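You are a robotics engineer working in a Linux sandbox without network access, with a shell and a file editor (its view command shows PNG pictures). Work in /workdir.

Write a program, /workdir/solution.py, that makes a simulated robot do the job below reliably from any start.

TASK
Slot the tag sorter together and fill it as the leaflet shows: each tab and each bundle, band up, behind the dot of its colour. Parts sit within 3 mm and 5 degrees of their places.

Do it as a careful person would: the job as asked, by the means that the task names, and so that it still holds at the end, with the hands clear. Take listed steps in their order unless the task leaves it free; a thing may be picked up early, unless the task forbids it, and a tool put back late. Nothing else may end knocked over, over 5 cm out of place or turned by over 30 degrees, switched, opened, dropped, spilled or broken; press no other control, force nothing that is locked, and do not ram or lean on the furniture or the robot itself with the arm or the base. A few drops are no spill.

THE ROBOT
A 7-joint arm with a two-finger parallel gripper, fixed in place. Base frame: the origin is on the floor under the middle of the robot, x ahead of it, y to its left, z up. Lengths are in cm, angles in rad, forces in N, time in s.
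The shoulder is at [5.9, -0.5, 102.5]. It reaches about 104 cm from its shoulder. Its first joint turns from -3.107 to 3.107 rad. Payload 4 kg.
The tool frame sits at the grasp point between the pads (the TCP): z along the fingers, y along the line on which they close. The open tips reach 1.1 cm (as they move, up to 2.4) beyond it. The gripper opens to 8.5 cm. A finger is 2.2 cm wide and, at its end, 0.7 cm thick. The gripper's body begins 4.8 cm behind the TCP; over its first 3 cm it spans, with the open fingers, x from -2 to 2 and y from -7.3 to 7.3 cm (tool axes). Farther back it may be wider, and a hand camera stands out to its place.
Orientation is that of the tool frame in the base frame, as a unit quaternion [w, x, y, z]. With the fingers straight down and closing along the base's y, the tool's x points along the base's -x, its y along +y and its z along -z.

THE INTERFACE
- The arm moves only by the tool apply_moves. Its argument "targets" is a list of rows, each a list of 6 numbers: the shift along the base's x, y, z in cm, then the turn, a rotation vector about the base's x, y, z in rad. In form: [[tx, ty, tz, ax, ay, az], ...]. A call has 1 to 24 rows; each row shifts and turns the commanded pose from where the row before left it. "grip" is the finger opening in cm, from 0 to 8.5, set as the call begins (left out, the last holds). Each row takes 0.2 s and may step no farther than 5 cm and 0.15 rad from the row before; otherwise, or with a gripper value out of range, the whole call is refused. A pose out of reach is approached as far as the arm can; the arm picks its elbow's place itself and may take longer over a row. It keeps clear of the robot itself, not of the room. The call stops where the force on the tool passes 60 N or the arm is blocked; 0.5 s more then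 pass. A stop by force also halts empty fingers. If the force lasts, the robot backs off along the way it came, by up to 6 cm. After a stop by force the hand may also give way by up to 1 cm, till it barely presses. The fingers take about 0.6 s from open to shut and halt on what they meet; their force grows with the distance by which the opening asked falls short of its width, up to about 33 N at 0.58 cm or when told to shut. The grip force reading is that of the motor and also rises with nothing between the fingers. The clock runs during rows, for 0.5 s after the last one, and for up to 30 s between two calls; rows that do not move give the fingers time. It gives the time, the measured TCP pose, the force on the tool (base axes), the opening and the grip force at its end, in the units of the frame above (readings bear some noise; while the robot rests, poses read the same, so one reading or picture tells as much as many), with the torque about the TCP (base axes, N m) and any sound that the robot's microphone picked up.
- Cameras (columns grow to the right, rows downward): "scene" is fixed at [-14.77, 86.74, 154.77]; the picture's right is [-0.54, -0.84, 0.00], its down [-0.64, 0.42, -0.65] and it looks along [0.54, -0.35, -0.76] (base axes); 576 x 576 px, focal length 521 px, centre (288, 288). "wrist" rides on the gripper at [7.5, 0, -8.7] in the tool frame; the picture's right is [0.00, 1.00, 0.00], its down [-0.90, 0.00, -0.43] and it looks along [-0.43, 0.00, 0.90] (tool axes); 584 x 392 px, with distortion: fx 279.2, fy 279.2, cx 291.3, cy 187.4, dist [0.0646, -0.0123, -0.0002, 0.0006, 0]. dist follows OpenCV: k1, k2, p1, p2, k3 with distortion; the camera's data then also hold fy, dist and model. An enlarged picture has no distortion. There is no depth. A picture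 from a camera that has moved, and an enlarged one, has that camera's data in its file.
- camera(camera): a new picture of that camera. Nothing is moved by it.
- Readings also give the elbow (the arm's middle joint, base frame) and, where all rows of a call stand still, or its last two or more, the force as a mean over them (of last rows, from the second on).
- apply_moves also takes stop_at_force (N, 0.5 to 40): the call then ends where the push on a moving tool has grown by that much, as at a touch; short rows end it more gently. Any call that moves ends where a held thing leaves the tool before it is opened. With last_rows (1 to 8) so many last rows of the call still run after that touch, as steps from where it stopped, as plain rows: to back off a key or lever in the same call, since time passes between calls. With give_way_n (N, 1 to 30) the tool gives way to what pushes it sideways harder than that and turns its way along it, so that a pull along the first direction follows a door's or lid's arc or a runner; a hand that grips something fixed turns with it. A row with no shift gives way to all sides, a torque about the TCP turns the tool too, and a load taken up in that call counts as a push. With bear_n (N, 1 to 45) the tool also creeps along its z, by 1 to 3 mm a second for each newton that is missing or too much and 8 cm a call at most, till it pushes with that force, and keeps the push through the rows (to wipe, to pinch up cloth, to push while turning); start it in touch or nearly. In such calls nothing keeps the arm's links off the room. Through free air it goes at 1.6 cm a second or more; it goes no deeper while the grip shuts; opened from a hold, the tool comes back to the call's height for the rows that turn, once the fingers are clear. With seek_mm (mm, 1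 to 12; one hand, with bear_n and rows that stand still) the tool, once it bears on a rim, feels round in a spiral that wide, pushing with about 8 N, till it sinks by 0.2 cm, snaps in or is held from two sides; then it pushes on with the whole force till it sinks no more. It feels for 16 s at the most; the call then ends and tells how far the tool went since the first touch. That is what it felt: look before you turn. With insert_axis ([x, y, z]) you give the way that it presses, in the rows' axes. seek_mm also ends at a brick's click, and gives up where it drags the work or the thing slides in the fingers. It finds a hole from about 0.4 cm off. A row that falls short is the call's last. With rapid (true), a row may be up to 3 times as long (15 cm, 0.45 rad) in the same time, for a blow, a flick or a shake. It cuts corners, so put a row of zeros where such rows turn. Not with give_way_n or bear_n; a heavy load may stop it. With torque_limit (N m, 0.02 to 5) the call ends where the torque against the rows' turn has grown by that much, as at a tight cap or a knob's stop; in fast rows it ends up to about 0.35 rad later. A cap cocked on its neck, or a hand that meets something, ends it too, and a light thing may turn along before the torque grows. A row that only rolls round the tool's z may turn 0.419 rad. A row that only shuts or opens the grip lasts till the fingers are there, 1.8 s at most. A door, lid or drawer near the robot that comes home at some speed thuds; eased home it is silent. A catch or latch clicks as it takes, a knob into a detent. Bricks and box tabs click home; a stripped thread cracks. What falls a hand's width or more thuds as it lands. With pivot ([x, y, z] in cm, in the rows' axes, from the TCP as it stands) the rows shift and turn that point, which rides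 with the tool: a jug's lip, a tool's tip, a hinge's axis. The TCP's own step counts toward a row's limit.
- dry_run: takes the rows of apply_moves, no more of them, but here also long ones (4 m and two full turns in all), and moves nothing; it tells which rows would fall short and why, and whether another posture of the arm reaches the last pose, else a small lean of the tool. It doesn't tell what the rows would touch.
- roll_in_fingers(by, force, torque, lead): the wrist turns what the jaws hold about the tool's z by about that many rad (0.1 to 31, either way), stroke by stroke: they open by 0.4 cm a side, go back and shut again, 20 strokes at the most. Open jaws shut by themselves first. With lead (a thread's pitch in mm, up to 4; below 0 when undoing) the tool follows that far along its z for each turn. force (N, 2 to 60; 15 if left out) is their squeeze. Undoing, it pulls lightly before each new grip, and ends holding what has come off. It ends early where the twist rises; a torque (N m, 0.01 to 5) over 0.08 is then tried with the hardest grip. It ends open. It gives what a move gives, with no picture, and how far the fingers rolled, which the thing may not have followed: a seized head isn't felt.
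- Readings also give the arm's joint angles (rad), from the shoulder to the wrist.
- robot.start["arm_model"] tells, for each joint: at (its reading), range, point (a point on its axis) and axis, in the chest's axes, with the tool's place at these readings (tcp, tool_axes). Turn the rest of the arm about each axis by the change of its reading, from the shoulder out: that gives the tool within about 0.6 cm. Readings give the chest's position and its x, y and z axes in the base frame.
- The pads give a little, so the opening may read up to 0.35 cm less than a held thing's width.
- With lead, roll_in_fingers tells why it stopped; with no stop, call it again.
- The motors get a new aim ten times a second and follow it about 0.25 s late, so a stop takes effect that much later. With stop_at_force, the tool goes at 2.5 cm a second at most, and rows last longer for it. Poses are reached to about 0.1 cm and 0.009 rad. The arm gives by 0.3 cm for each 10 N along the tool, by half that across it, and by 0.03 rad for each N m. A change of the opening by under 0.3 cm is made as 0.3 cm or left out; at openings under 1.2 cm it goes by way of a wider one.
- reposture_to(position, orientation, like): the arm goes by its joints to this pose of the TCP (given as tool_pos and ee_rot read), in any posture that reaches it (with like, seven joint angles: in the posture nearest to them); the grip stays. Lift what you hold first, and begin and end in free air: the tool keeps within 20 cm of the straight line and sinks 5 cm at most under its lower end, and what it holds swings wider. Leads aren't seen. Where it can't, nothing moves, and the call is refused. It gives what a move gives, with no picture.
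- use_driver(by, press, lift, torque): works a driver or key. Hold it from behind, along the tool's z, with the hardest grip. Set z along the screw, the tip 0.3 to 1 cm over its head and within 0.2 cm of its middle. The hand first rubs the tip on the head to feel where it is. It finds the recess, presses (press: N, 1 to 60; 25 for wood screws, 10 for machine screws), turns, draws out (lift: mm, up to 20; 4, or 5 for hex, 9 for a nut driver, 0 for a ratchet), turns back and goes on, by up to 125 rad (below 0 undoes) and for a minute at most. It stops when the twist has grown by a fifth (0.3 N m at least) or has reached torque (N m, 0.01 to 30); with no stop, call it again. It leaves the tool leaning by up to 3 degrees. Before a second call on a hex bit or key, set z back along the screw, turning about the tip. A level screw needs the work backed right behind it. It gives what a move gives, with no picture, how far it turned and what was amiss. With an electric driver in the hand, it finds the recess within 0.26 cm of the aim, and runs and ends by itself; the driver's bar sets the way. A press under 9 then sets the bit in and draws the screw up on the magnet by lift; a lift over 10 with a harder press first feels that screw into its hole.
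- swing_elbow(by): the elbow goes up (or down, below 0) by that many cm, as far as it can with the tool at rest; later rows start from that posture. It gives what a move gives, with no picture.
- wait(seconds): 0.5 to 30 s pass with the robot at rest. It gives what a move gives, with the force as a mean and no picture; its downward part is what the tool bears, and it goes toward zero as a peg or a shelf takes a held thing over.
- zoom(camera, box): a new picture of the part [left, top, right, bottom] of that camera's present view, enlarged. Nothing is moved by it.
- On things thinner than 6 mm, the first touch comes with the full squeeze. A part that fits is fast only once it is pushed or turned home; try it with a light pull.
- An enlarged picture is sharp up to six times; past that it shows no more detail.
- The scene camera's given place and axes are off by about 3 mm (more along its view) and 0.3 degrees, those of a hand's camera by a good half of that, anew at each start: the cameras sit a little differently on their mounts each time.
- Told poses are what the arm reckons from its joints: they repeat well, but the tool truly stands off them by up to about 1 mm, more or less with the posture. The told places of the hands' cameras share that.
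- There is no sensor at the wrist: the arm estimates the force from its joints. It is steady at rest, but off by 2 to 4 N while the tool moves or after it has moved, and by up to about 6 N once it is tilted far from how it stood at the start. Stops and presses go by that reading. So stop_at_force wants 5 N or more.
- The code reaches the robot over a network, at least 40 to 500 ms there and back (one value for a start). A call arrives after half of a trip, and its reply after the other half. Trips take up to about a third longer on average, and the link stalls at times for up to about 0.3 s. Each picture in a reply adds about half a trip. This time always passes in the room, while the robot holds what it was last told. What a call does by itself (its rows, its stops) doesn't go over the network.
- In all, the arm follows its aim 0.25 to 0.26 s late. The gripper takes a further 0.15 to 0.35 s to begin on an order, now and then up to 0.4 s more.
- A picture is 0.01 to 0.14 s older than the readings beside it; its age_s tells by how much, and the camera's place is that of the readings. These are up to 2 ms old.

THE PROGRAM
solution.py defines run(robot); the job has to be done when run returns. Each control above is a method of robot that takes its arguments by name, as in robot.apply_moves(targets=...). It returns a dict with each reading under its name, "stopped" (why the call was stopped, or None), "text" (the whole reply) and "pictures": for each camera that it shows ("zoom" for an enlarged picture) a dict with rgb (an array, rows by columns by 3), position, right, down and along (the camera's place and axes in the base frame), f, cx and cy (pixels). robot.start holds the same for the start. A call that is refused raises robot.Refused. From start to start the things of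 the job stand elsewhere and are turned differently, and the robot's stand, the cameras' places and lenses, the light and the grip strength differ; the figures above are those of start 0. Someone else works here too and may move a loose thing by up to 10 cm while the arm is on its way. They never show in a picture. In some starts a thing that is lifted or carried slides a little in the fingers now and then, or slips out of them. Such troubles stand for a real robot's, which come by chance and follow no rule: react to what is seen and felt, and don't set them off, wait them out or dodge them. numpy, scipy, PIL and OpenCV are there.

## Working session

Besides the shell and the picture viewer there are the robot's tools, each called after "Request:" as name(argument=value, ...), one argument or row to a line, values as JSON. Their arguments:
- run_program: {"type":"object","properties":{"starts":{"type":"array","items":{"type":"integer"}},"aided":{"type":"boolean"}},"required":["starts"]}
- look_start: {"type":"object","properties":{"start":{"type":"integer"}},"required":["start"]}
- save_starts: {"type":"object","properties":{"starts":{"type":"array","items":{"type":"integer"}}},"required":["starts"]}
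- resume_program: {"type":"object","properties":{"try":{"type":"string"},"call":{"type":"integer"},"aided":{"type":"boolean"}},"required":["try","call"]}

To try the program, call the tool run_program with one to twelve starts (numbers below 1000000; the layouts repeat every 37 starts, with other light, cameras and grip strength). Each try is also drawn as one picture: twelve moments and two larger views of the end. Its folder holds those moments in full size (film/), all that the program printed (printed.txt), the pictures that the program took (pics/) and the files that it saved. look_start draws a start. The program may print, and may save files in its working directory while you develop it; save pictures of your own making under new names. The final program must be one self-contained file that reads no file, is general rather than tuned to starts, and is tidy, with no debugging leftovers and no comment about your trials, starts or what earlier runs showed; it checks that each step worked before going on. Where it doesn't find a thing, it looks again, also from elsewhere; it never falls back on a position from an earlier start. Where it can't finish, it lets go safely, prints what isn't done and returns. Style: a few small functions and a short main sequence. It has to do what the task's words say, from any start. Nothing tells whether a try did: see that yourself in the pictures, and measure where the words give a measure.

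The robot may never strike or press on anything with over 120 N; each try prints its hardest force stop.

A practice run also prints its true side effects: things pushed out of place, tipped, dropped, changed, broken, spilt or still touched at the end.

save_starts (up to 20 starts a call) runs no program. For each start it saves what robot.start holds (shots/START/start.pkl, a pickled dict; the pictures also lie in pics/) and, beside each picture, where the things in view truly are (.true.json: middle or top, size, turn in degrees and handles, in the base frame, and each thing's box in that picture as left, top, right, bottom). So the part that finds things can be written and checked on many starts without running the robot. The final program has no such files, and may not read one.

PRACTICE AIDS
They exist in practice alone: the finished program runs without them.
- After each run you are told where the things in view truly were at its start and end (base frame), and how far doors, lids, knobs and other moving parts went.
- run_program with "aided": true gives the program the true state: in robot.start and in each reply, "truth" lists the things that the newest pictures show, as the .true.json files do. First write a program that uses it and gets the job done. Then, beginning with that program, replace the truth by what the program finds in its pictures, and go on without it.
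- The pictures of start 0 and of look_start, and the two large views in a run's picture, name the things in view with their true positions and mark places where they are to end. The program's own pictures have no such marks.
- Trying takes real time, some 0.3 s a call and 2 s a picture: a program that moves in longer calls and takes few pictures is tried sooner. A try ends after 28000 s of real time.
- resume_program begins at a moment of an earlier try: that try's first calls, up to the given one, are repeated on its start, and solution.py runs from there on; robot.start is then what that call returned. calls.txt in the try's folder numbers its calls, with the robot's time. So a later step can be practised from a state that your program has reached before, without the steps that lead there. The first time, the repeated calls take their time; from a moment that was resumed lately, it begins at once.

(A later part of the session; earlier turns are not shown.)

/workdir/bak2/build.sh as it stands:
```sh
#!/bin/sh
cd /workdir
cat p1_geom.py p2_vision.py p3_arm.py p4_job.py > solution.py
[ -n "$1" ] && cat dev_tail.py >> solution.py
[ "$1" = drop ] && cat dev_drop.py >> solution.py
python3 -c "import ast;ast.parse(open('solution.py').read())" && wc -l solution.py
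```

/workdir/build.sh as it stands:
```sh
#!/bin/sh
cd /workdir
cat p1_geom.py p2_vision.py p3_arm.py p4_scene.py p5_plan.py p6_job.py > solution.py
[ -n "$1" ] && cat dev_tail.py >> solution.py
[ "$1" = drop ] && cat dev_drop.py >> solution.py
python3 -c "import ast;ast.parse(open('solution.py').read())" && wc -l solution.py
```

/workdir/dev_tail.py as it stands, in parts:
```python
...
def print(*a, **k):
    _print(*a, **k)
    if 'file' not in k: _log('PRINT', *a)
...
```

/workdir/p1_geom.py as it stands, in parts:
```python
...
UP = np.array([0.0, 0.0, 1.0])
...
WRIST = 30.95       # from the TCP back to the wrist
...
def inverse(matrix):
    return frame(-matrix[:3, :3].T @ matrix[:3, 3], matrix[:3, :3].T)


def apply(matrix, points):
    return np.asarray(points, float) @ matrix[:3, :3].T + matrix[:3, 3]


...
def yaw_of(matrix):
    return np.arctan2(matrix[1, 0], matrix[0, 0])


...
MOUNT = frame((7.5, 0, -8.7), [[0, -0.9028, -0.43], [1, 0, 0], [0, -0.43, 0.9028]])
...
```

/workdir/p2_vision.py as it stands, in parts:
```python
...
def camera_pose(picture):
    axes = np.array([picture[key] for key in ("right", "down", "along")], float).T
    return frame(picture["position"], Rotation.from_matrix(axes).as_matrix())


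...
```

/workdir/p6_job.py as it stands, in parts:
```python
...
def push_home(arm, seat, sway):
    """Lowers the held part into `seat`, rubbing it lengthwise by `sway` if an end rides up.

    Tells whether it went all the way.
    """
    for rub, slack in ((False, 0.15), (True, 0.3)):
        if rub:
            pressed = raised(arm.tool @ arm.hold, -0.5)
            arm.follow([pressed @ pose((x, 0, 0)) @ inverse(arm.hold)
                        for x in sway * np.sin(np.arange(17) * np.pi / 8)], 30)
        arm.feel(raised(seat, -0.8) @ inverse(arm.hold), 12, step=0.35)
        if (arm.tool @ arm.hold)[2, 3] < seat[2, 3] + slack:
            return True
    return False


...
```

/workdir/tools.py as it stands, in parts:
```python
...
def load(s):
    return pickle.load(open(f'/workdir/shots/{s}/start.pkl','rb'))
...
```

```bash
cd /workdir && cat > tmp/f1.py <<'E'
import json,glob,sys,re,numpy as np
for f in ('p1_geom','p2_vision'): exec(open(f'/workdir/{f}.py').read())
np.set_printoptions(precision=1,suppress=True,linewidth=170)
r=sys.argv[1]; t0,t1=map(float,sys.argv[2:4])
calls=[l.split() for l in open(f'runs/{r}/calls.txt')]
zs=[(int(c[0]),float(c[1])) for c in calls if c[3]=='zoom']
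fs=sorted(glob.glob(f'runs/{r}/pics/*_zoom.json'))
print(len(zs),len(fs))
for (n,t),f in zip(zs,fs):
    if not t0<t<t1: continue
    d=json.load(open(f)); d=d.get('camera',d) if isinstance(d.get('camera'),dict) else d
    tool=camera_pose(d)@inverse(MOUNT)
    k=[i for i,c in enumerate(calls) if int(c[0])==n][0]
    print(n,t,f[-13:-10],'tcp',tool[:3,3],'z',np.round(tool[:3,2],2)*10,'yaw %.0f'%np.degrees(yaw_of(tool)),'wrist',apply(tool,-WRIST*UP),'dt %.1f'%(float(calls[k-2][1])-float(calls[k-3][1])))
E
python3 tmp/f1.py 028_start66 160 420; python3 tmp/f1.py 028_start66 690 960
```

```text
141 141
103 163.2 126 tcp [41.9 41.9 89.5] z [ 2.7  2.7 -9.2] yaw 135 wrist [ 33.4  33.5 118.1] dt 1.7
106 167.8 130 tcp [17.4 52.  89.6] z [ 2.4  2.4 -9.4] yaw 135 wrist [  9.9  44.5 118.7] dt 2.9
109 171.1 133 tcp [19.8 54.4 90.1] z [ -0.  -0. -10.] yaw 135 wrist [ 19.9  54.4 121.1] dt 1.7
119 187.9 145 tcp [29.8 58.1 88.3] z [  0.  -0. -10.] yaw 45 wrist [ 29.7  58.1 119.3] dt 1.0
128 201.9 155 tcp [24.1 52.6 89.7] z [ 2.8  2.7 -9.2] yaw 45 wrist [ 15.5  44.1 118.2] dt 1.8
131 207.7 158 tcp [20.5 55.1 89.6] z [ 2.5  2.4 -9.4] yaw 135 wrist [ 12.9  47.7 118.6] dt 4.1
134 211.2 162 tcp [22.9 57.5 90.1] z [  0.   0. -10.] yaw 135 wrist [ 22.8  57.4 121.1] dt 1.8
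146 231.3 175 tcp [24.4 56.2 92.6] z [-3.5  1.8 -9.2] yaw 22 wrist [ 35.4  50.5 120.9] dt 2.7
149 235.1 179 tcp [19.2 50.5 90.7] z [-0.8  5.1 -8.6] yaw 18 wrist [ 21.6  34.9 117.3] dt 2.2
152 239.7 182 tcp [18.5 53.7 92.3] z [ 0.6  2.4 -9.7] yaw 77 wrist [ 16.7  46.2 122.2] dt 2.9
155 244.9 185 tcp [16.6 51.1 90.7] z [ 3.   4.2 -8.6] yaw 135 wrist [  7.4  38.1 117.2] dt 3.5
158 248.4 189 tcp [14.5 58.4 92.6] z [ 4.   0.  -9.2] yaw 131 wrist [  2.1  58.2 120.9] dt 1.9
161 253.0 192 tcp [20.3 61.1 93.5] z [-0.3 -1.7 -9.8] yaw 77 wrist [ 21.3  66.4 124. ] dt 3.0
164 275.4 196 tcp [27.5 54.9 92.9] z [-5.1  2.6 -8.2] yaw 25 wrist [ 43.4  46.7 118.2] dt 20.7
167 279.0 199 tcp [21.  50.4 92.3] z [-1.7  5.3 -8.3] yaw 19 wrist [ 26.2  34.1 118.1] dt 2.0
170 283.7 202 tcp [18.3 52.  93.1] z [ 0.8  3.5 -9.3] yaw 77 wrist [ 15.7  41.  121.9] dt 3.0
173 288.9 206 tcp [15.  51.8 92.3] z [ 3.8  4.  -8.3] yaw 134 wrist [  3.2  39.5 118.1] dt 3.6
176 293.2 209 tcp [11.3 58.6 92.8] z [ 5.8  0.  -8.1] yaw 128 wrist [ -6.7  58.5 118. ] dt 2.6
179 297.9 212 tcp [20.5 61.  95.5] z [-0.3 -1.6 -9.9] yaw 77 wrist [ 21.5  65.8 126. ] dt 3.0
182 306.6 216 tcp [24.4 56.5 92.5] z [-3.5  1.9 -9.2] yaw 22 wrist [ 35.3  50.8 120.9] dt 7.1
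185 310.3 219 tcp [19.4 50.8 90.7] z [-0.8  5.1 -8.6] yaw 18 wrist [ 21.7  35.1 117.3] dt 1.9
188 314.7 222 tcp [18.6 54.1 92.3] z [ 0.6  2.4 -9.7] yaw 77 wrist [ 16.8  46.6 122.3] dt 2.8
191 319.8 225 tcp [16.6 51.4 90.7] z [ 2.9  4.2 -8.6] yaw 135 wrist [  7.6  38.4 117.3] dt 3.5
194 324.1 229 tcp [14.7 58.6 92.6] z [ 4.   0.1 -9.2] yaw 131 wrist [  2.2  58.4 121. ] dt 2.7
197 329.4 232 tcp [20.3 61.3 93.6] z [-0.4 -1.7 -9.9] yaw 77 wrist [ 21.6  66.4 124.1] dt 3.6
200 352.4 236 tcp [27.4 54.9 92.8] z [-5.1  2.6 -8.2] yaw 25 wrist [ 43.3  46.7 118.1] dt 21.3
203 355.9 239 tcp [21.  50.5 92.3] z [-1.6  5.3 -8.4] yaw 19 wrist [ 26.1  34.2 118.1] dt 1.8
206 360.7 242 tcp [18.2 52.  93.1] z [ 0.9  3.6 -9.3] yaw 77 wrist [ 15.5  41.  121.9] dt 3.2
209 366.2 245 tcp [15.1 51.8 92.3] z [ 3.9  3.9 -8.3] yaw 134 wrist [  3.1  39.7 118.1] dt 3.8
212 369.9 249 tcp [11.3 58.6 92.9] z [ 5.8  0.1 -8.1] yaw 128 wrist [ -6.8  58.4 118. ] dt 2.0
215 374.6 252 tcp [20.4 60.9 95.4] z [-0.3 -1.6 -9.9] yaw 77 wrist [ 21.3  65.8 125.9] dt 3.0
225 396.6 263 tcp [34.3 53.5 88.3] z [  0.   0. -10.] yaw 45 wrist [ 34.3  53.4 119.3] dt 1.8
234 411.5 273 tcp [28.8 47.9 89.7] z [ 2.8  2.8 -9.2] yaw 45 wrist [ 20.3  39.3 118.2] dt 2.6
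237 417.2 276 tcp [11.3 58.2 89.6] z [ 2.4  2.4 -9.4] yaw 135 wrist [  3.8  50.6 118.6] dt 4.0
141 141
410 690.8 458 tcp [31.6 31.2 90.7] z [ 4.6  2.3 -8.6] yaw 107 wrist [ 17.3  24.1 117.2] dt 3.3
413 694.5 461 tcp [33.2 38.6 92.6] z [ 3.6 -1.8 -9.2] yaw 104 wrist [ 22.1  44.3 120.9] dt 2.0
416 699.1 464 tcp [40.5 39.2 93.5] z [-1.7 -1.8 -9.7] yaw 49 wrist [ 45.6  44.9 123.5] dt 3.0
419 724.0 468 tcp [43.  29.5 91.8] z [-3.3  4.7 -8.2] yaw -3 wrist [ 53.3  14.9 117.1] dt 23.2
422 727.5 471 tcp [35.1 28.5 91.1] z [ 1.   5.4 -8.4] yaw -9 wrist [ 32.1  11.7 117. ] dt 1.8
425 732.3 474 tcp [33.4 31.2 92. ] z [ 2.4  2.8 -9.3] yaw 49 wrist [ 25.9  22.5 120.7] dt 3.1
428 737.4 477 tcp [30.5 32.5 91. ] z [ 5.3  1.7 -8.3] yaw 106 wrist [ 14.2  27.3 116.9] dt 3.4
431 740.9 480 tcp [30.3 40.3 91.7] z [ 5.2 -2.6 -8.1] yaw 100 wrist [ 14.2  48.4 116.9] dt 1.9
434 745.7 483 tcp [42.  41.  93.7] z [-2.4 -2.8 -9.3] yaw 49 wrist [ 49.4  49.6 122.5] dt 3.1
437 756.6 486 tcp [29.5 38.8 89.4] z [ 2.4  2.4 -9.4] yaw 135 wrist [ 21.9  31.5 118.5] dt 9.2
440 759.8 489 tcp [32.4 41.7 90.1] z [ -0.   0. -10.] yaw 135 wrist [ 32.4  41.6 121. ] dt 1.6
450 775.7 500 tcp [44.7 40.4 86.3] z [  0.   0. -10.] yaw 135 wrist [ 44.6  40.4 117.3] dt 1.9
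459 788.0 509 tcp [44.3 34.7 90.5] z [ 2.8  2.7 -9.2] yaw 135 wrist [ 35.6  26.3 118.9] dt 1.6
462 795.3 512 tcp [41.  32.2 92.6] z [-2.3  3.3 -9.1] yaw -6 wrist [ 48.1  21.9 120.9] dt 5.7
465 799.2 515 tcp [33.9 29.5 90.7] z [ 1.7  4.9 -8.6] yaw -10 wrist [ 28.6  14.5 117.2] dt 2.2
468 803.7 519 tcp [34.8 32.7 92.3] z [ 1.6  1.9 -9.7] yaw 49 wrist [ 29.8  26.9 122.3] dt 2.8
471 808.6 522 tcp [31.7 31.4 90.7] z [ 4.6  2.4 -8.6] yaw 108 wrist [ 17.6  24.1 117.2] dt 3.2
474 812.4 525 tcp [33.3 38.8 92.6] z [ 3.6 -1.9 -9.1] yaw 104 wrist [ 22.2  44.5 120.9] dt 2.1
477 816.8 528 tcp [40.6 39.4 93.5] z [-1.6 -1.8 -9.7] yaw 49 wrist [ 45.6  45.1 123.5] dt 2.8
480 840.2 531 tcp [42.9 29.4 91.7] z [-3.3  4.8 -8.1] yaw -3 wrist [ 53.2  14.7 116.9] dt 21.7
483 843.9 534 tcp [35.2 28.5 91.1] z [ 1.   5.4 -8.3] yaw -9 wrist [ 32.1  11.7 116.9] dt 2.0
486 848.7 538 tcp [33.4 31.2 92. ] z [ 2.4  2.8 -9.3] yaw 49 wrist [ 25.8  22.7 120.7] dt 3.1
489 853.9 541 tcp [30.5 32.5 91.1] z [ 5.3  1.7 -8.3] yaw 107 wrist [ 14.1  27.2 116.8] dt 3.5
492 857.6 544 tcp [30.2 40.2 91.6] z [ 5.1 -2.6 -8.2] yaw 100 wrist [ 14.3  48.4 116.9] dt 2.1
495 862.3 547 tcp [41.9 41.  93.7] z [-2.4 -2.8 -9.3] yaw 49 wrist [ 49.2  49.5 122.5] dt 3.0
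505 884.7 557 tcp [30.7 54.4 86.3] z [  0.  -0. -10.] yaw 135 wrist [ 30.6  54.5 117.3] dt 1.8
514 897.2 567 tcp [30.3 48.7 90.6] z [ 2.8  2.7 -9.2] yaw 135 wrist [ 21.7  40.2 119.1] dt 1.8
517 900.6 570 tcp [25.  43.4 89.4] z [ 2.4  2.4 -9.4] yaw 135 wrist [ 17.5  35.8 118.5] dt 1.7
520 904.0 573 tcp [27.9 46.3 90.2] z [  0.1  -0.  -10. ] yaw 135 wrist [ 27.7  46.3 121.1] dt 1.7
530 919.5 583 tcp [35.3 49.8 86.3] z [  0.1   0.  -10. ] yaw 135 wrist [ 35.1  49.7 117.2] dt 1.9
539 932.0 592 tcp [34.9 44.  90.5] z [ 2.8  2.7 -9.2] yaw 135 wrist [ 26.4  35.6 119.1] dt 1.7
542 936.8 595 tcp [53.1 16.6 92. ] z [ 2.5  2.4 -9.4] yaw 135 wrist [ 45.5   9.1 121. ] dt 3.1
545 940.1 599 tcp [55.3 18.8 92.6] z [  0.   0. -10.] yaw 135 wrist [ 55.2  18.7 123.5] dt 1.6
555 956.0 609 tcp [50.7 37.1 93.3] z [  0.  -0. -10.] yaw 135 wrist [ 50.6  37.1 124.2] dt 1.7
```

```bash
cd /workdir && python3 - <<'E'
calls=[l.split() for l in open('runs/028_start66/calls.txt')]
seq=[];prev=0;cur=[]
for c in calls:
    t=float(c[1])
    if c[3]=='zoom':
        if len(cur)>3: print(cur[0][0],'t%.0f'%t,' '.join('%s%.1f'%('' if k=='apply_moves' else k[0],d) for n,k,d in cur[:-1]))
        cur=[]
    else: cur.append((c[0],c[3],t-prev))
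    prev=t
E
grep -h "force" runs/02[2-9]*/log.txt | grep -v "stopped in row [0-9]*: the push" | cut -c1-170 | sort | uniq -c | sort -rn | head; grep -h " rows " runs/029*/log.txt | cut -c1-140 | head -8
```

```text
1 t12 1.5 3.0 3.1 c0.3 2.7
53 t100 2.3 1.2 2.5 1.6 1.6 1.4 1.4 2.6
63 t120 1.7 1.1 1.2 2.1 4.2 1.2 1.1 1.4 1.5 1.2 1.6
82 t144 2.3 1.4 2.4 1.5 1.6 1.2 1.8 3.1
92 t163 1.7 1.1 2.1 4.3 1.2 1.0 1.5 1.4 1.2 1.7
110 t188 2.3 1.2 2.4 1.7 1.6 1.2 3.7 1.0
120 t202 1.5 4.0 1.0 1.5 1.4 1.1 1.8
135 t231 2.0 1.2 2.4 1.5 1.8 1.4 1.5 1.4 2.6 2.7
216 t397 6.5 1.4 2.5 1.5 1.6 1.5 3.6 1.8
226 t412 1.8 4.0 1.0 1.5 1.4 1.0 2.6
241 t438 1.9 1.2 2.6 1.5 1.6 1.4 3.7 1.8
251 t452 1.7 4.0 1.1 1.4 1.5 1.1 1.7
266 t479 2.1 1.2 2.5 1.6 1.6 1.5 3.6 1.9
276 t493 1.6 4.0 1.0 1.5 1.4 1.2 1.7
291 t520 2.0 1.3 2.4 1.8 1.7 1.4 3.7 1.7
301 t533 1.7 4.4 1.9 1.4 1.0 1.8
315 t561 2.2 1.3 2.6 1.6 1.7 1.6 4.2 1.7
325 t575 1.7 4.1 1.2 1.4 1.5 1.0 1.6
340 t601 1.9 1.6 2.4 1.4 1.7 1.5 2.5 2.4
350 t613 1.7 2.8 1.4 1.5 1.0 1.6
364 t635 1.9 1.4 2.5 1.4 1.6 1.5 1.8 1.7
374 t648 1.7 2.4 1.1 1.5 1.6 1.0 1.8
389 t678 1.9 1.5 2.4 1.7 1.6 1.5 1.4 1.5 1.3 1.3 2.6
441 t776 2.1 1.5 2.5 1.4 1.7 1.4 1.8 1.9
451 t788 1.7 2.5 1.1 1.2 1.4 1.1 1.6
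496 t885 6.8 1.5 2.4 1.5 1.6 1.4 3.7 1.8
506 t897 1.7 2.4 1.0 1.5 1.4 1.0 1.8
521 t920 2.0 1.4 2.5 1.4 1.6 1.5 1.6 1.9
531 t932 1.8 2.4 1.0 1.5 1.4 1.0 1.7
546 t956 2.7 1.0 2.4 1.4 1.7 1.6 1.8 1.7
556 t970 1.8 5.2 1.5 1.4 2.4
569 t997 2.4 1.1 2.4 1.5 1.8 1.7 3.4 2.5
579 t1019 1.8 1.0 1.1 5.1 4.3 1.0 1.9 4.2
589 t1033 1.4 5.7 1.4 1.5 2.4
602 t1059 2.3 1.0 2.5 1.4 1.6 1.7 2.0 2.5
612 t1074 1.7 5.0 1.2 1.4 1.6 2.4
626 t1100 2.2 1.1 2.4 1.4 1.6 1.7 4.0 2.5
636 t1114 1.7 5.0 1.0 1.5 1.5 1.6
650 t1144 2.2 1.1 2.4 1.4 1.8 1.7 4.2 3.1
660 t1157 1.3 5.0 1.1 1.5 1.6 1.6
      1 9064.0       rows ['take', 'feel'] stopped in row 6: the force on the tool   left [-0.1   0.43  2.3 ] F [-2.2, -2.2, 2.8] w 8.09
      1 9047.1      rows ['push_home', 'feel'] stopped in row 21: the force on the tool  left [-0.1  -0.02  0.81] F [-0.5, -0.2, 2.2] w 2.0
      1 8892.0     rows ['recover', 'feel'] stopped in row 23: the force on the tool  left [-0.07  0.16  0.86] F [-1.8, -0.2, 1.6] w 0.4
      1 8584.2     rows ['recover', 'feel'] stopped in row 23: the force on the tool  left [-0.02 -0.    0.5 ] F [-1.2, -0.1, 3.7] w 2.0
      1 8492.7     rows ['recover', 'feel'] stopped in row 3: the force on the tool   left [-0.06 -0.04  0.5 ] F [0.9, -2.0, 0.6] w 0.41
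      1 8216.7     rows ['recover', 'feel'] stopped in row 22: the force on the tool  left [-0.02 -0.03  1.48] F [-2.5, -2.0, 0.0] w 0.4
      1 8040.2     rows ['recover', 'feel'] stopped in row 22: the force on the tool  left [0.06 0.05 1.51] F [-1.6, -1.5, 0.2] w 0.4
      1 7972.2     rows ['recover', 'feel'] stopped in row 3: the force on the tool   left [-0.06 -0.01  0.45] F [0.5, -1.4, 1.4] w 0.41
      1 7532.3     rows ['recover', 'feel'] stopped in row 2: the force on the tool   left [ 0.09 -0.03  0.79] F [1.8, -1.1, 2.4] w 2.0
      1 7456.7     rows ['recover', 'feel'] stopped in row 3: the force on the tool   left [ 0.02 -0.05  0.44] F [0.2, -1.3, 1.2] w 0.41
  96.5      rows ['push_home', 'feel'] None  left [ 0.01 -0.01  0.78] F [-1.3, -4.0, 11.4] w 0.39
 131.7      rows ['push_home', 'feel'] stopped in row 6: the force on the tool   left [-0.06  0.01  0.78] F [-0.5, -1.6, -0.7] w 0.39
 168.5      rows ['push_home', 'feel'] None  left [-0.02  0.01  0.77] F [0.2, -4.2, 10.6] w 0.39
 208.2      rows ['push_home', 'feel'] stopped in row 16: the force on the tool  left [0.01 0.07 0.8 ] F [0.9, 0.2, -0.5] w 0.39
 246.5      rows ['push_home', 'feel'] stopped in row 16: the force on the tool  left [-0.01 -0.    0.83] F [1.4, -2.4, 1.0] w 0.39
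 285.0      rows ['push_home', 'feel'] stopped in row 16: the force on the tool  left [-0.06 -0.03  0.81] F [0.2, -0.9, 1.0] w 0.39
 326.8      rows ['push_home', 'feel'] stopped in row 16: the force on the tool  left [-0.05  0.01  0.96] F [0.1, 0.5, 1.6] w 0.39
 330.9     rows ['fit_in', 'push_home'] None  left [-0.1   0.02  0.47] F [-0.5, -1.8, 8.1] w 0.39
```

```bash
cd /workdir && cat > solution.py <<'E'
def run(robot):
    s = robot.start
    print(s["time_s"], s["stopped"], s["force"], s["tool_pos"])
E
```

```text
(no output)
```

Request:
resume_program(
  try="028_start66",
  call=302,
)

```text
start 66: the program ran to its end; ended at 526 s after 0 calls; force stops 1, the hardest at 60 N; side effects: divider is still touched; picture: runs/030_start66/film.png
truly, at the start (base frame, cm): long wall middle [47.0, 52.0, 77.1], turned -45.0 degrees; long wall middle [49.8, 54.8, 77.1], turned -45.0 degrees; divider middle [17.1, 57.1, 77.4], turned -45.0 degrees; divider middle [10.9, 63.3, 77.4], turned -45.0 degrees; divider middle [20.2, 60.2, 77.4], turned -45.0 degrees; divider middle [14.1, 66.4, 77.4], turned -45.0 degrees; divider middle [23.3, 63.4, 77.4], turned -45.0 degrees; divider middle [17.2, 69.5, 77.4], turned -45.0 degrees; blue size tab middle [39.2, 37.6, 76.2], turned 40.0 degrees; blue tag bundle middle [62.5, 19.7, 79.1], turned -45.0 degrees; yellow size tab middle [25.4, 48.8, 76.6], turned -45.0 degrees; yellow tag bundle middle [66.5, 23.6, 79.1], turned -45.0 degrees; red size tab middle [43.8, 30.4, 76.6], turned -45.0 degrees; red tag bundle middle [58.5, 15.7, 79.1], turned -45.0 degrees; green size tab middle [30.0, 44.2, 76.6], turned -45.0 degrees; green tag bundle middle [56.4, 25.7, 79.1], turned -45.0 degrees
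truly, at the end (base frame, cm): long wall middle [40.1, 45.1, 78.1], turned -45.0 degrees; long wall middle [42.7, 47.7, 78.1], turned -45.0 degrees; divider middle [29.7, 58.1, 79.2], turned -135.0 degrees; divider middle [39.1, 48.8, 79.2], turned -135.0 degrees; divider middle [34.4, 53.4, 79.2], turned -135.0 degrees; divider middle [48.4, 39.4, 79.2], turned -135.0 degrees; divider middle [43.7, 44.1, 79.2], turned -135.0 degrees; divider middle [17.2, 69.5, 77.4], turned -45.0 degrees; blue size tab middle [39.2, 37.6, 76.2], turned 40.0 degrees; blue tag bundle middle [62.5, 19.7, 79.1], turned -45.0 degrees; yellow size tab middle [25.5, 48.8, 76.6], turned -45.0 degrees; red size tab middle [43.8, 30.4, 76.6], turned -45.0 degrees; red tag bundle middle [58.6, 15.7, 79.1], turned -45.0 degrees; green size tab middle [30.1, 44.2, 76.6], turned -45.0 degrees; green tag bundle middle [56.4, 25.8, 79.1], turned -45.0 degrees; purple size tab middle [34.7, 39.6, 76.6], turned -45.0 degrees
525.6 stopped in row 16: the force on the tool changed by as much as was asked; the commanded pose now lies on the row's line, as far along as the tool got [-1.1, -0.1, 2.2] [48.4, 39.33, 82.49]
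```

Request:
resume_program(
  try="028_start66",
  call=95,
)

```text
start 66: the program ran to its end; ended at 154 s after 0 calls; force stops 0; side effects: long wall is still touched; picture: runs/031_start66/film.png
truly, at the start (base frame, cm): long wall middle [47.0, 52.0, 77.1], turned -45.0 degrees; long wall middle [49.8, 54.8, 77.1], turned -45.0 degrees; divider middle [17.1, 57.1, 77.4], turned -45.0 degrees; divider middle [10.9, 63.3, 77.4], turned -45.0 degrees; divider middle [20.2, 60.2, 77.4], turned -45.0 degrees; divider middle [14.1, 66.4, 77.4], turned -45.0 degrees; divider middle [23.3, 63.4, 77.4], turned -45.0 degrees; divider middle [17.2, 69.5, 77.4], turned -45.0 degrees; blue size tab middle [39.2, 37.6, 76.2], turned 40.0 degrees; blue tag bundle middle [62.5, 19.7, 79.1], turned -45.0 degrees; yellow size tab middle [25.4, 48.8, 76.6], turned -45.0 degrees; yellow tag bundle middle [66.5, 23.6, 79.1], turned -45.0 degrees; red size tab middle [43.8, 30.4, 76.6], turned -45.0 degrees; red tag bundle middle [58.5, 15.7, 79.1], turned -45.0 degrees; green size tab middle [30.0, 44.2, 76.6], turned -45.0 degrees; green tag bundle middle [56.4, 25.7, 79.1], turned -45.0 degrees
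truly, at the end (base frame, cm): long wall middle [40.1, 45.0, 78.1], turned -45.0 degrees; long wall middle [42.7, 47.7, 78.1], turned -45.0 degrees; divider middle [17.1, 57.1, 77.4], turned -45.0 degrees; divider middle [11.0, 63.3, 77.4], turned -45.0 degrees; divider middle [20.2, 60.3, 77.4], turned -45.0 degrees; divider middle [14.1, 66.4, 77.4], turned -45.0 degrees; divider middle [23.3, 63.4, 77.4], turned -45.0 degrees; divider middle [17.2, 69.5, 77.4], turned -45.0 degrees; blue size tab middle [39.2, 37.6, 76.2], turned 40.0 degrees; blue tag bundle middle [62.5, 19.7, 79.1], turned -45.0 degrees; yellow size tab middle [25.5, 48.8, 76.6], turned -45.0 degrees; red size tab middle [43.8, 30.4, 76.6], turned -45.0 degrees; red tag bundle middle [58.6, 15.7, 79.1], turned -45.0 degrees; green size tab middle [30.0, 44.2, 76.6], turned -45.0 degrees; green tag bundle middle [56.4, 25.8, 79.1], turned -45.0 degrees; purple size tab middle [34.6, 39.6, 76.6], turned -45.0 degrees
153.5 None [0.2, -0.9, 4.3] [42.79, 47.63, 80.64]
```

Request:
resume_program(
  try="028_start66",
  call=145,
)

```text
start 66: the program ran to its end; ended at 231 s after 0 calls; force stops 0; side effects: none; picture: runs/032_start66/film.png
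truly, at the start (base frame, cm): long wall middle [47.0, 52.0, 77.1], turned -45.0 degrees; long wall middle [49.8, 54.8, 77.1], turned -45.0 degrees; divider middle [17.1, 57.1, 77.4], turned -45.0 degrees; divider middle [10.9, 63.3, 77.4], turned -45.0 degrees; divider middle [20.2, 60.2, 77.4], turned -45.0 degrees; divider middle [14.1, 66.4, 77.4], turned -45.0 degrees; divider middle [23.3, 63.4, 77.4], turned -45.0 degrees; divider middle [17.2, 69.5, 77.4], turned -45.0 degrees; blue size tab middle [39.2, 37.6, 76.2], turned 40.0 degrees; blue tag bundle middle [62.5, 19.7, 79.1], turned -45.0 degrees; yellow size tab middle [25.4, 48.8, 76.6], turned -45.0 degrees; yellow tag bundle middle [66.5, 23.6, 79.1], turned -45.0 degrees; red size tab middle [43.8, 30.4, 76.6], turned -45.0 degrees; red tag bundle middle [58.5, 15.7, 79.1], turned -45.0 degrees; green size tab middle [30.0, 44.2, 76.6], turned -45.0 degrees; green tag bundle middle [56.4, 25.7, 79.1], turned -45.0 degrees
truly, at the end (base frame, cm): long wall middle [40.0, 45.0, 78.1], turned -45.0 degrees; long wall middle [42.7, 47.7, 78.1], turned -45.0 degrees; divider middle [29.7, 58.0, 79.2], turned -135.0 degrees; divider middle [11.0, 63.3, 77.4], turned -45.0 degrees; divider middle [20.2, 60.2, 77.4], turned -45.0 degrees; divider middle [14.1, 66.4, 77.4], turned -45.0 degrees; divider middle [23.3, 63.4, 77.4], turned -45.0 degrees; divider middle [17.2, 69.5, 77.4], turned -45.0 degrees; blue tag bundle middle [62.5, 19.7, 79.1], turned -45.0 degrees; yellow size tab middle [25.5, 48.8, 76.6], turned -45.0 degrees; red size tab middle [43.8, 30.4, 76.6], turned -45.0 degrees; red tag bundle middle [58.6, 15.7, 79.1], turned -45.0 degrees; green size tab middle [30.1, 44.2, 76.6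], turned -45.0 degrees; purple size tab middle [34.6, 39.6, 76.6], turned -45.0 degrees; purple tag bundle middle [52.5, 21.8, 79.1], turned -45.0 degrees; sorter base middle [41.4, 46.4, 75.5], turned -45.0 degrees
231.2 None [1.3, -1.5, -0.7] [24.55, 56.11, 93.7]
```

Request:
resume_program(
  try="028_start66",
  call=226,
)

```text
start 66: the program ran to its end; ended at 392 s after 0 calls; force stops 0; side effects: divider is still touched; picture: runs/033_start66/film.png
truly, at the start (base frame, cm): long wall middle [47.0, 52.0, 77.1], turned -45.0 degrees; long wall middle [49.8, 54.8, 77.1], turned -45.0 degrees; divider middle [17.1, 57.1, 77.4], turned -45.0 degrees; divider middle [10.9, 63.3, 77.4], turned -45.0 degrees; divider middle [20.2, 60.2, 77.4], turned -45.0 degrees; divider middle [14.1, 66.4, 77.4], turned -45.0 degrees; divider middle [23.3, 63.4, 77.4], turned -45.0 degrees; divider middle [17.2, 69.5, 77.4], turned -45.0 degrees; blue size tab middle [39.2, 37.6, 76.2], turned 40.0 degrees; blue tag bundle middle [62.5, 19.7, 79.1], turned -45.0 degrees; yellow size tab middle [25.4, 48.8, 76.6], turned -45.0 degrees; yellow tag bundle middle [66.5, 23.6, 79.1], turned -45.0 degrees; red size tab middle [43.8, 30.4, 76.6], turned -45.0 degrees; red tag bundle middle [58.5, 15.7, 79.1], turned -45.0 degrees; green size tab middle [30.0, 44.2, 76.6], turned -45.0 degrees; green tag bundle middle [56.4, 25.7, 79.1], turned -45.0 degrees
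truly, at the end (base frame, cm): long wall middle [40.0, 45.0, 78.1], turned -45.0 degrees; long wall middle [42.7, 47.7, 78.1], turned -45.0 degrees; divider middle [29.7, 58.0, 79.2], turned -135.0 degrees; divider middle [11.0, 63.3, 77.4], turned -45.0 degrees; divider middle [34.5, 53.4, 84.4], turned -135.0 degrees; divider middle [14.1, 66.4, 77.4], turned -45.0 degrees; divider middle [23.3, 63.4, 77.4], turned -45.0 degrees; divider middle [17.2, 69.5, 77.4], turned -45.0 degrees; blue size tab middle [39.2, 37.6, 76.2], turned 40.0 degrees; blue tag bundle middle [62.5, 19.7, 79.1], turned -45.0 degrees; yellow size tab middle [25.5, 48.8, 76.6], turned -45.0 degrees; red size tab middle [43.8, 30.4, 76.6], turned -45.0 degrees; red tag bundle middle [58.6, 15.7, 79.1], turned -45.0 degrees; green size tab middle [30.1, 44.2, 76.6], turned -45.0 degrees; green tag bundle middle [56.4, 25.8, 79.1], turned -45.0 degrees; purple size tab middle [34.6, 39.6, 76.6], turned -45.0 degrees
391.8 None [0.4, -0.3, 0.8] [34.58, 53.42, 88.97]
```

Request:
resume_program(
  try="028_start66",
  call=301,
)

```text
start 66: the program ran to its end; ended at 514 s after 0 calls; force stops 0; side effects: none; picture: runs/034_start66/film.png
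truly, at the start (base frame, cm): long wall middle [47.0, 52.0, 77.1], turned -45.0 degrees; long wall middle [49.8, 54.8, 77.1], turned -45.0 degrees; divider middle [17.1, 57.1, 77.4], turned -45.0 degrees; divider middle [10.9, 63.3, 77.4], turned -45.0 degrees; divider middle [20.2, 60.2, 77.4], turned -45.0 degrees; divider middle [14.1, 66.4, 77.4], turned -45.0 degrees; divider middle [23.3, 63.4, 77.4], turned -45.0 degrees; divider middle [17.2, 69.5, 77.4], turned -45.0 degrees; blue size tab middle [39.2, 37.6, 76.2], turned 40.0 degrees; blue tag bundle middle [62.5, 19.7, 79.1], turned -45.0 degrees; yellow size tab middle [25.4, 48.8, 76.6], turned -45.0 degrees; yellow tag bundle middle [66.5, 23.6, 79.1], turned -45.0 degrees; red size tab middle [43.8, 30.4, 76.6], turned -45.0 degrees; red tag bundle middle [58.5, 15.7, 79.1], turned -45.0 degrees; green size tab middle [30.0, 44.2, 76.6], turned -45.0 degrees; green tag bundle middle [56.4, 25.7, 79.1], turned -45.0 degrees
truly, at the end (base frame, cm): long wall middle [40.1, 45.1, 78.1], turned -45.0 degrees; long wall middle [42.8, 47.8, 78.1], turned -45.0 degrees; divider middle [29.8, 58.1, 79.2], turned -135.0 degrees; divider middle [39.1, 48.7, 79.2], turned -135.0 degrees; divider middle [34.4, 53.4, 79.2], turned -135.0 degrees; divider middle [14.1, 66.4, 77.4], turned -45.0 degrees; divider middle [43.8, 44.1, 79.2], turned -135.0 degrees; divider middle [17.2, 69.5, 77.4], turned -45.0 degrees; blue size tab middle [39.2, 37.6, 76.2], turned 40.0 degrees; blue tag bundle middle [62.5, 19.7, 79.1], turned -45.0 degrees; yellow size tab middle [25.5, 48.8, 76.6], turned -45.0 degrees; yellow tag bundle middle [66.5, 23.6, 79.1], turned -45.0 degrees; red size tab middle [43.8, 30.4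, 76.6], turned -45.0 degrees; red tag bundle middle [58.6, 15.7, 79.1], turned -45.0 degrees; green size tab middle [30.1, 44.2, 76.6], turned -45.0 degrees; green tag bundle middle [56.4, 25.8, 79.1], turned -45.0 degrees
513.4 None [-0.2, 0.1, 0.9] [48.49, 39.34, 89.36]
```

```bash
cd /workdir && sed -i 's/arm.feel(raised(seat, -0.8) @ inverse(arm.hold), 12, step=0.35)/arm.feel(raised(seat, -0.8) @ inverse(arm.hold), 13, step=0.2)/' p6_job.py && grep -n "raised(seat, -0.8)" p6_job.py && ./build.sh dev
```

```text
71:        arm.feel(raised(seat, -0.8) @ inverse(arm.hold), 13, step=0.2)
1749 solution.py
```

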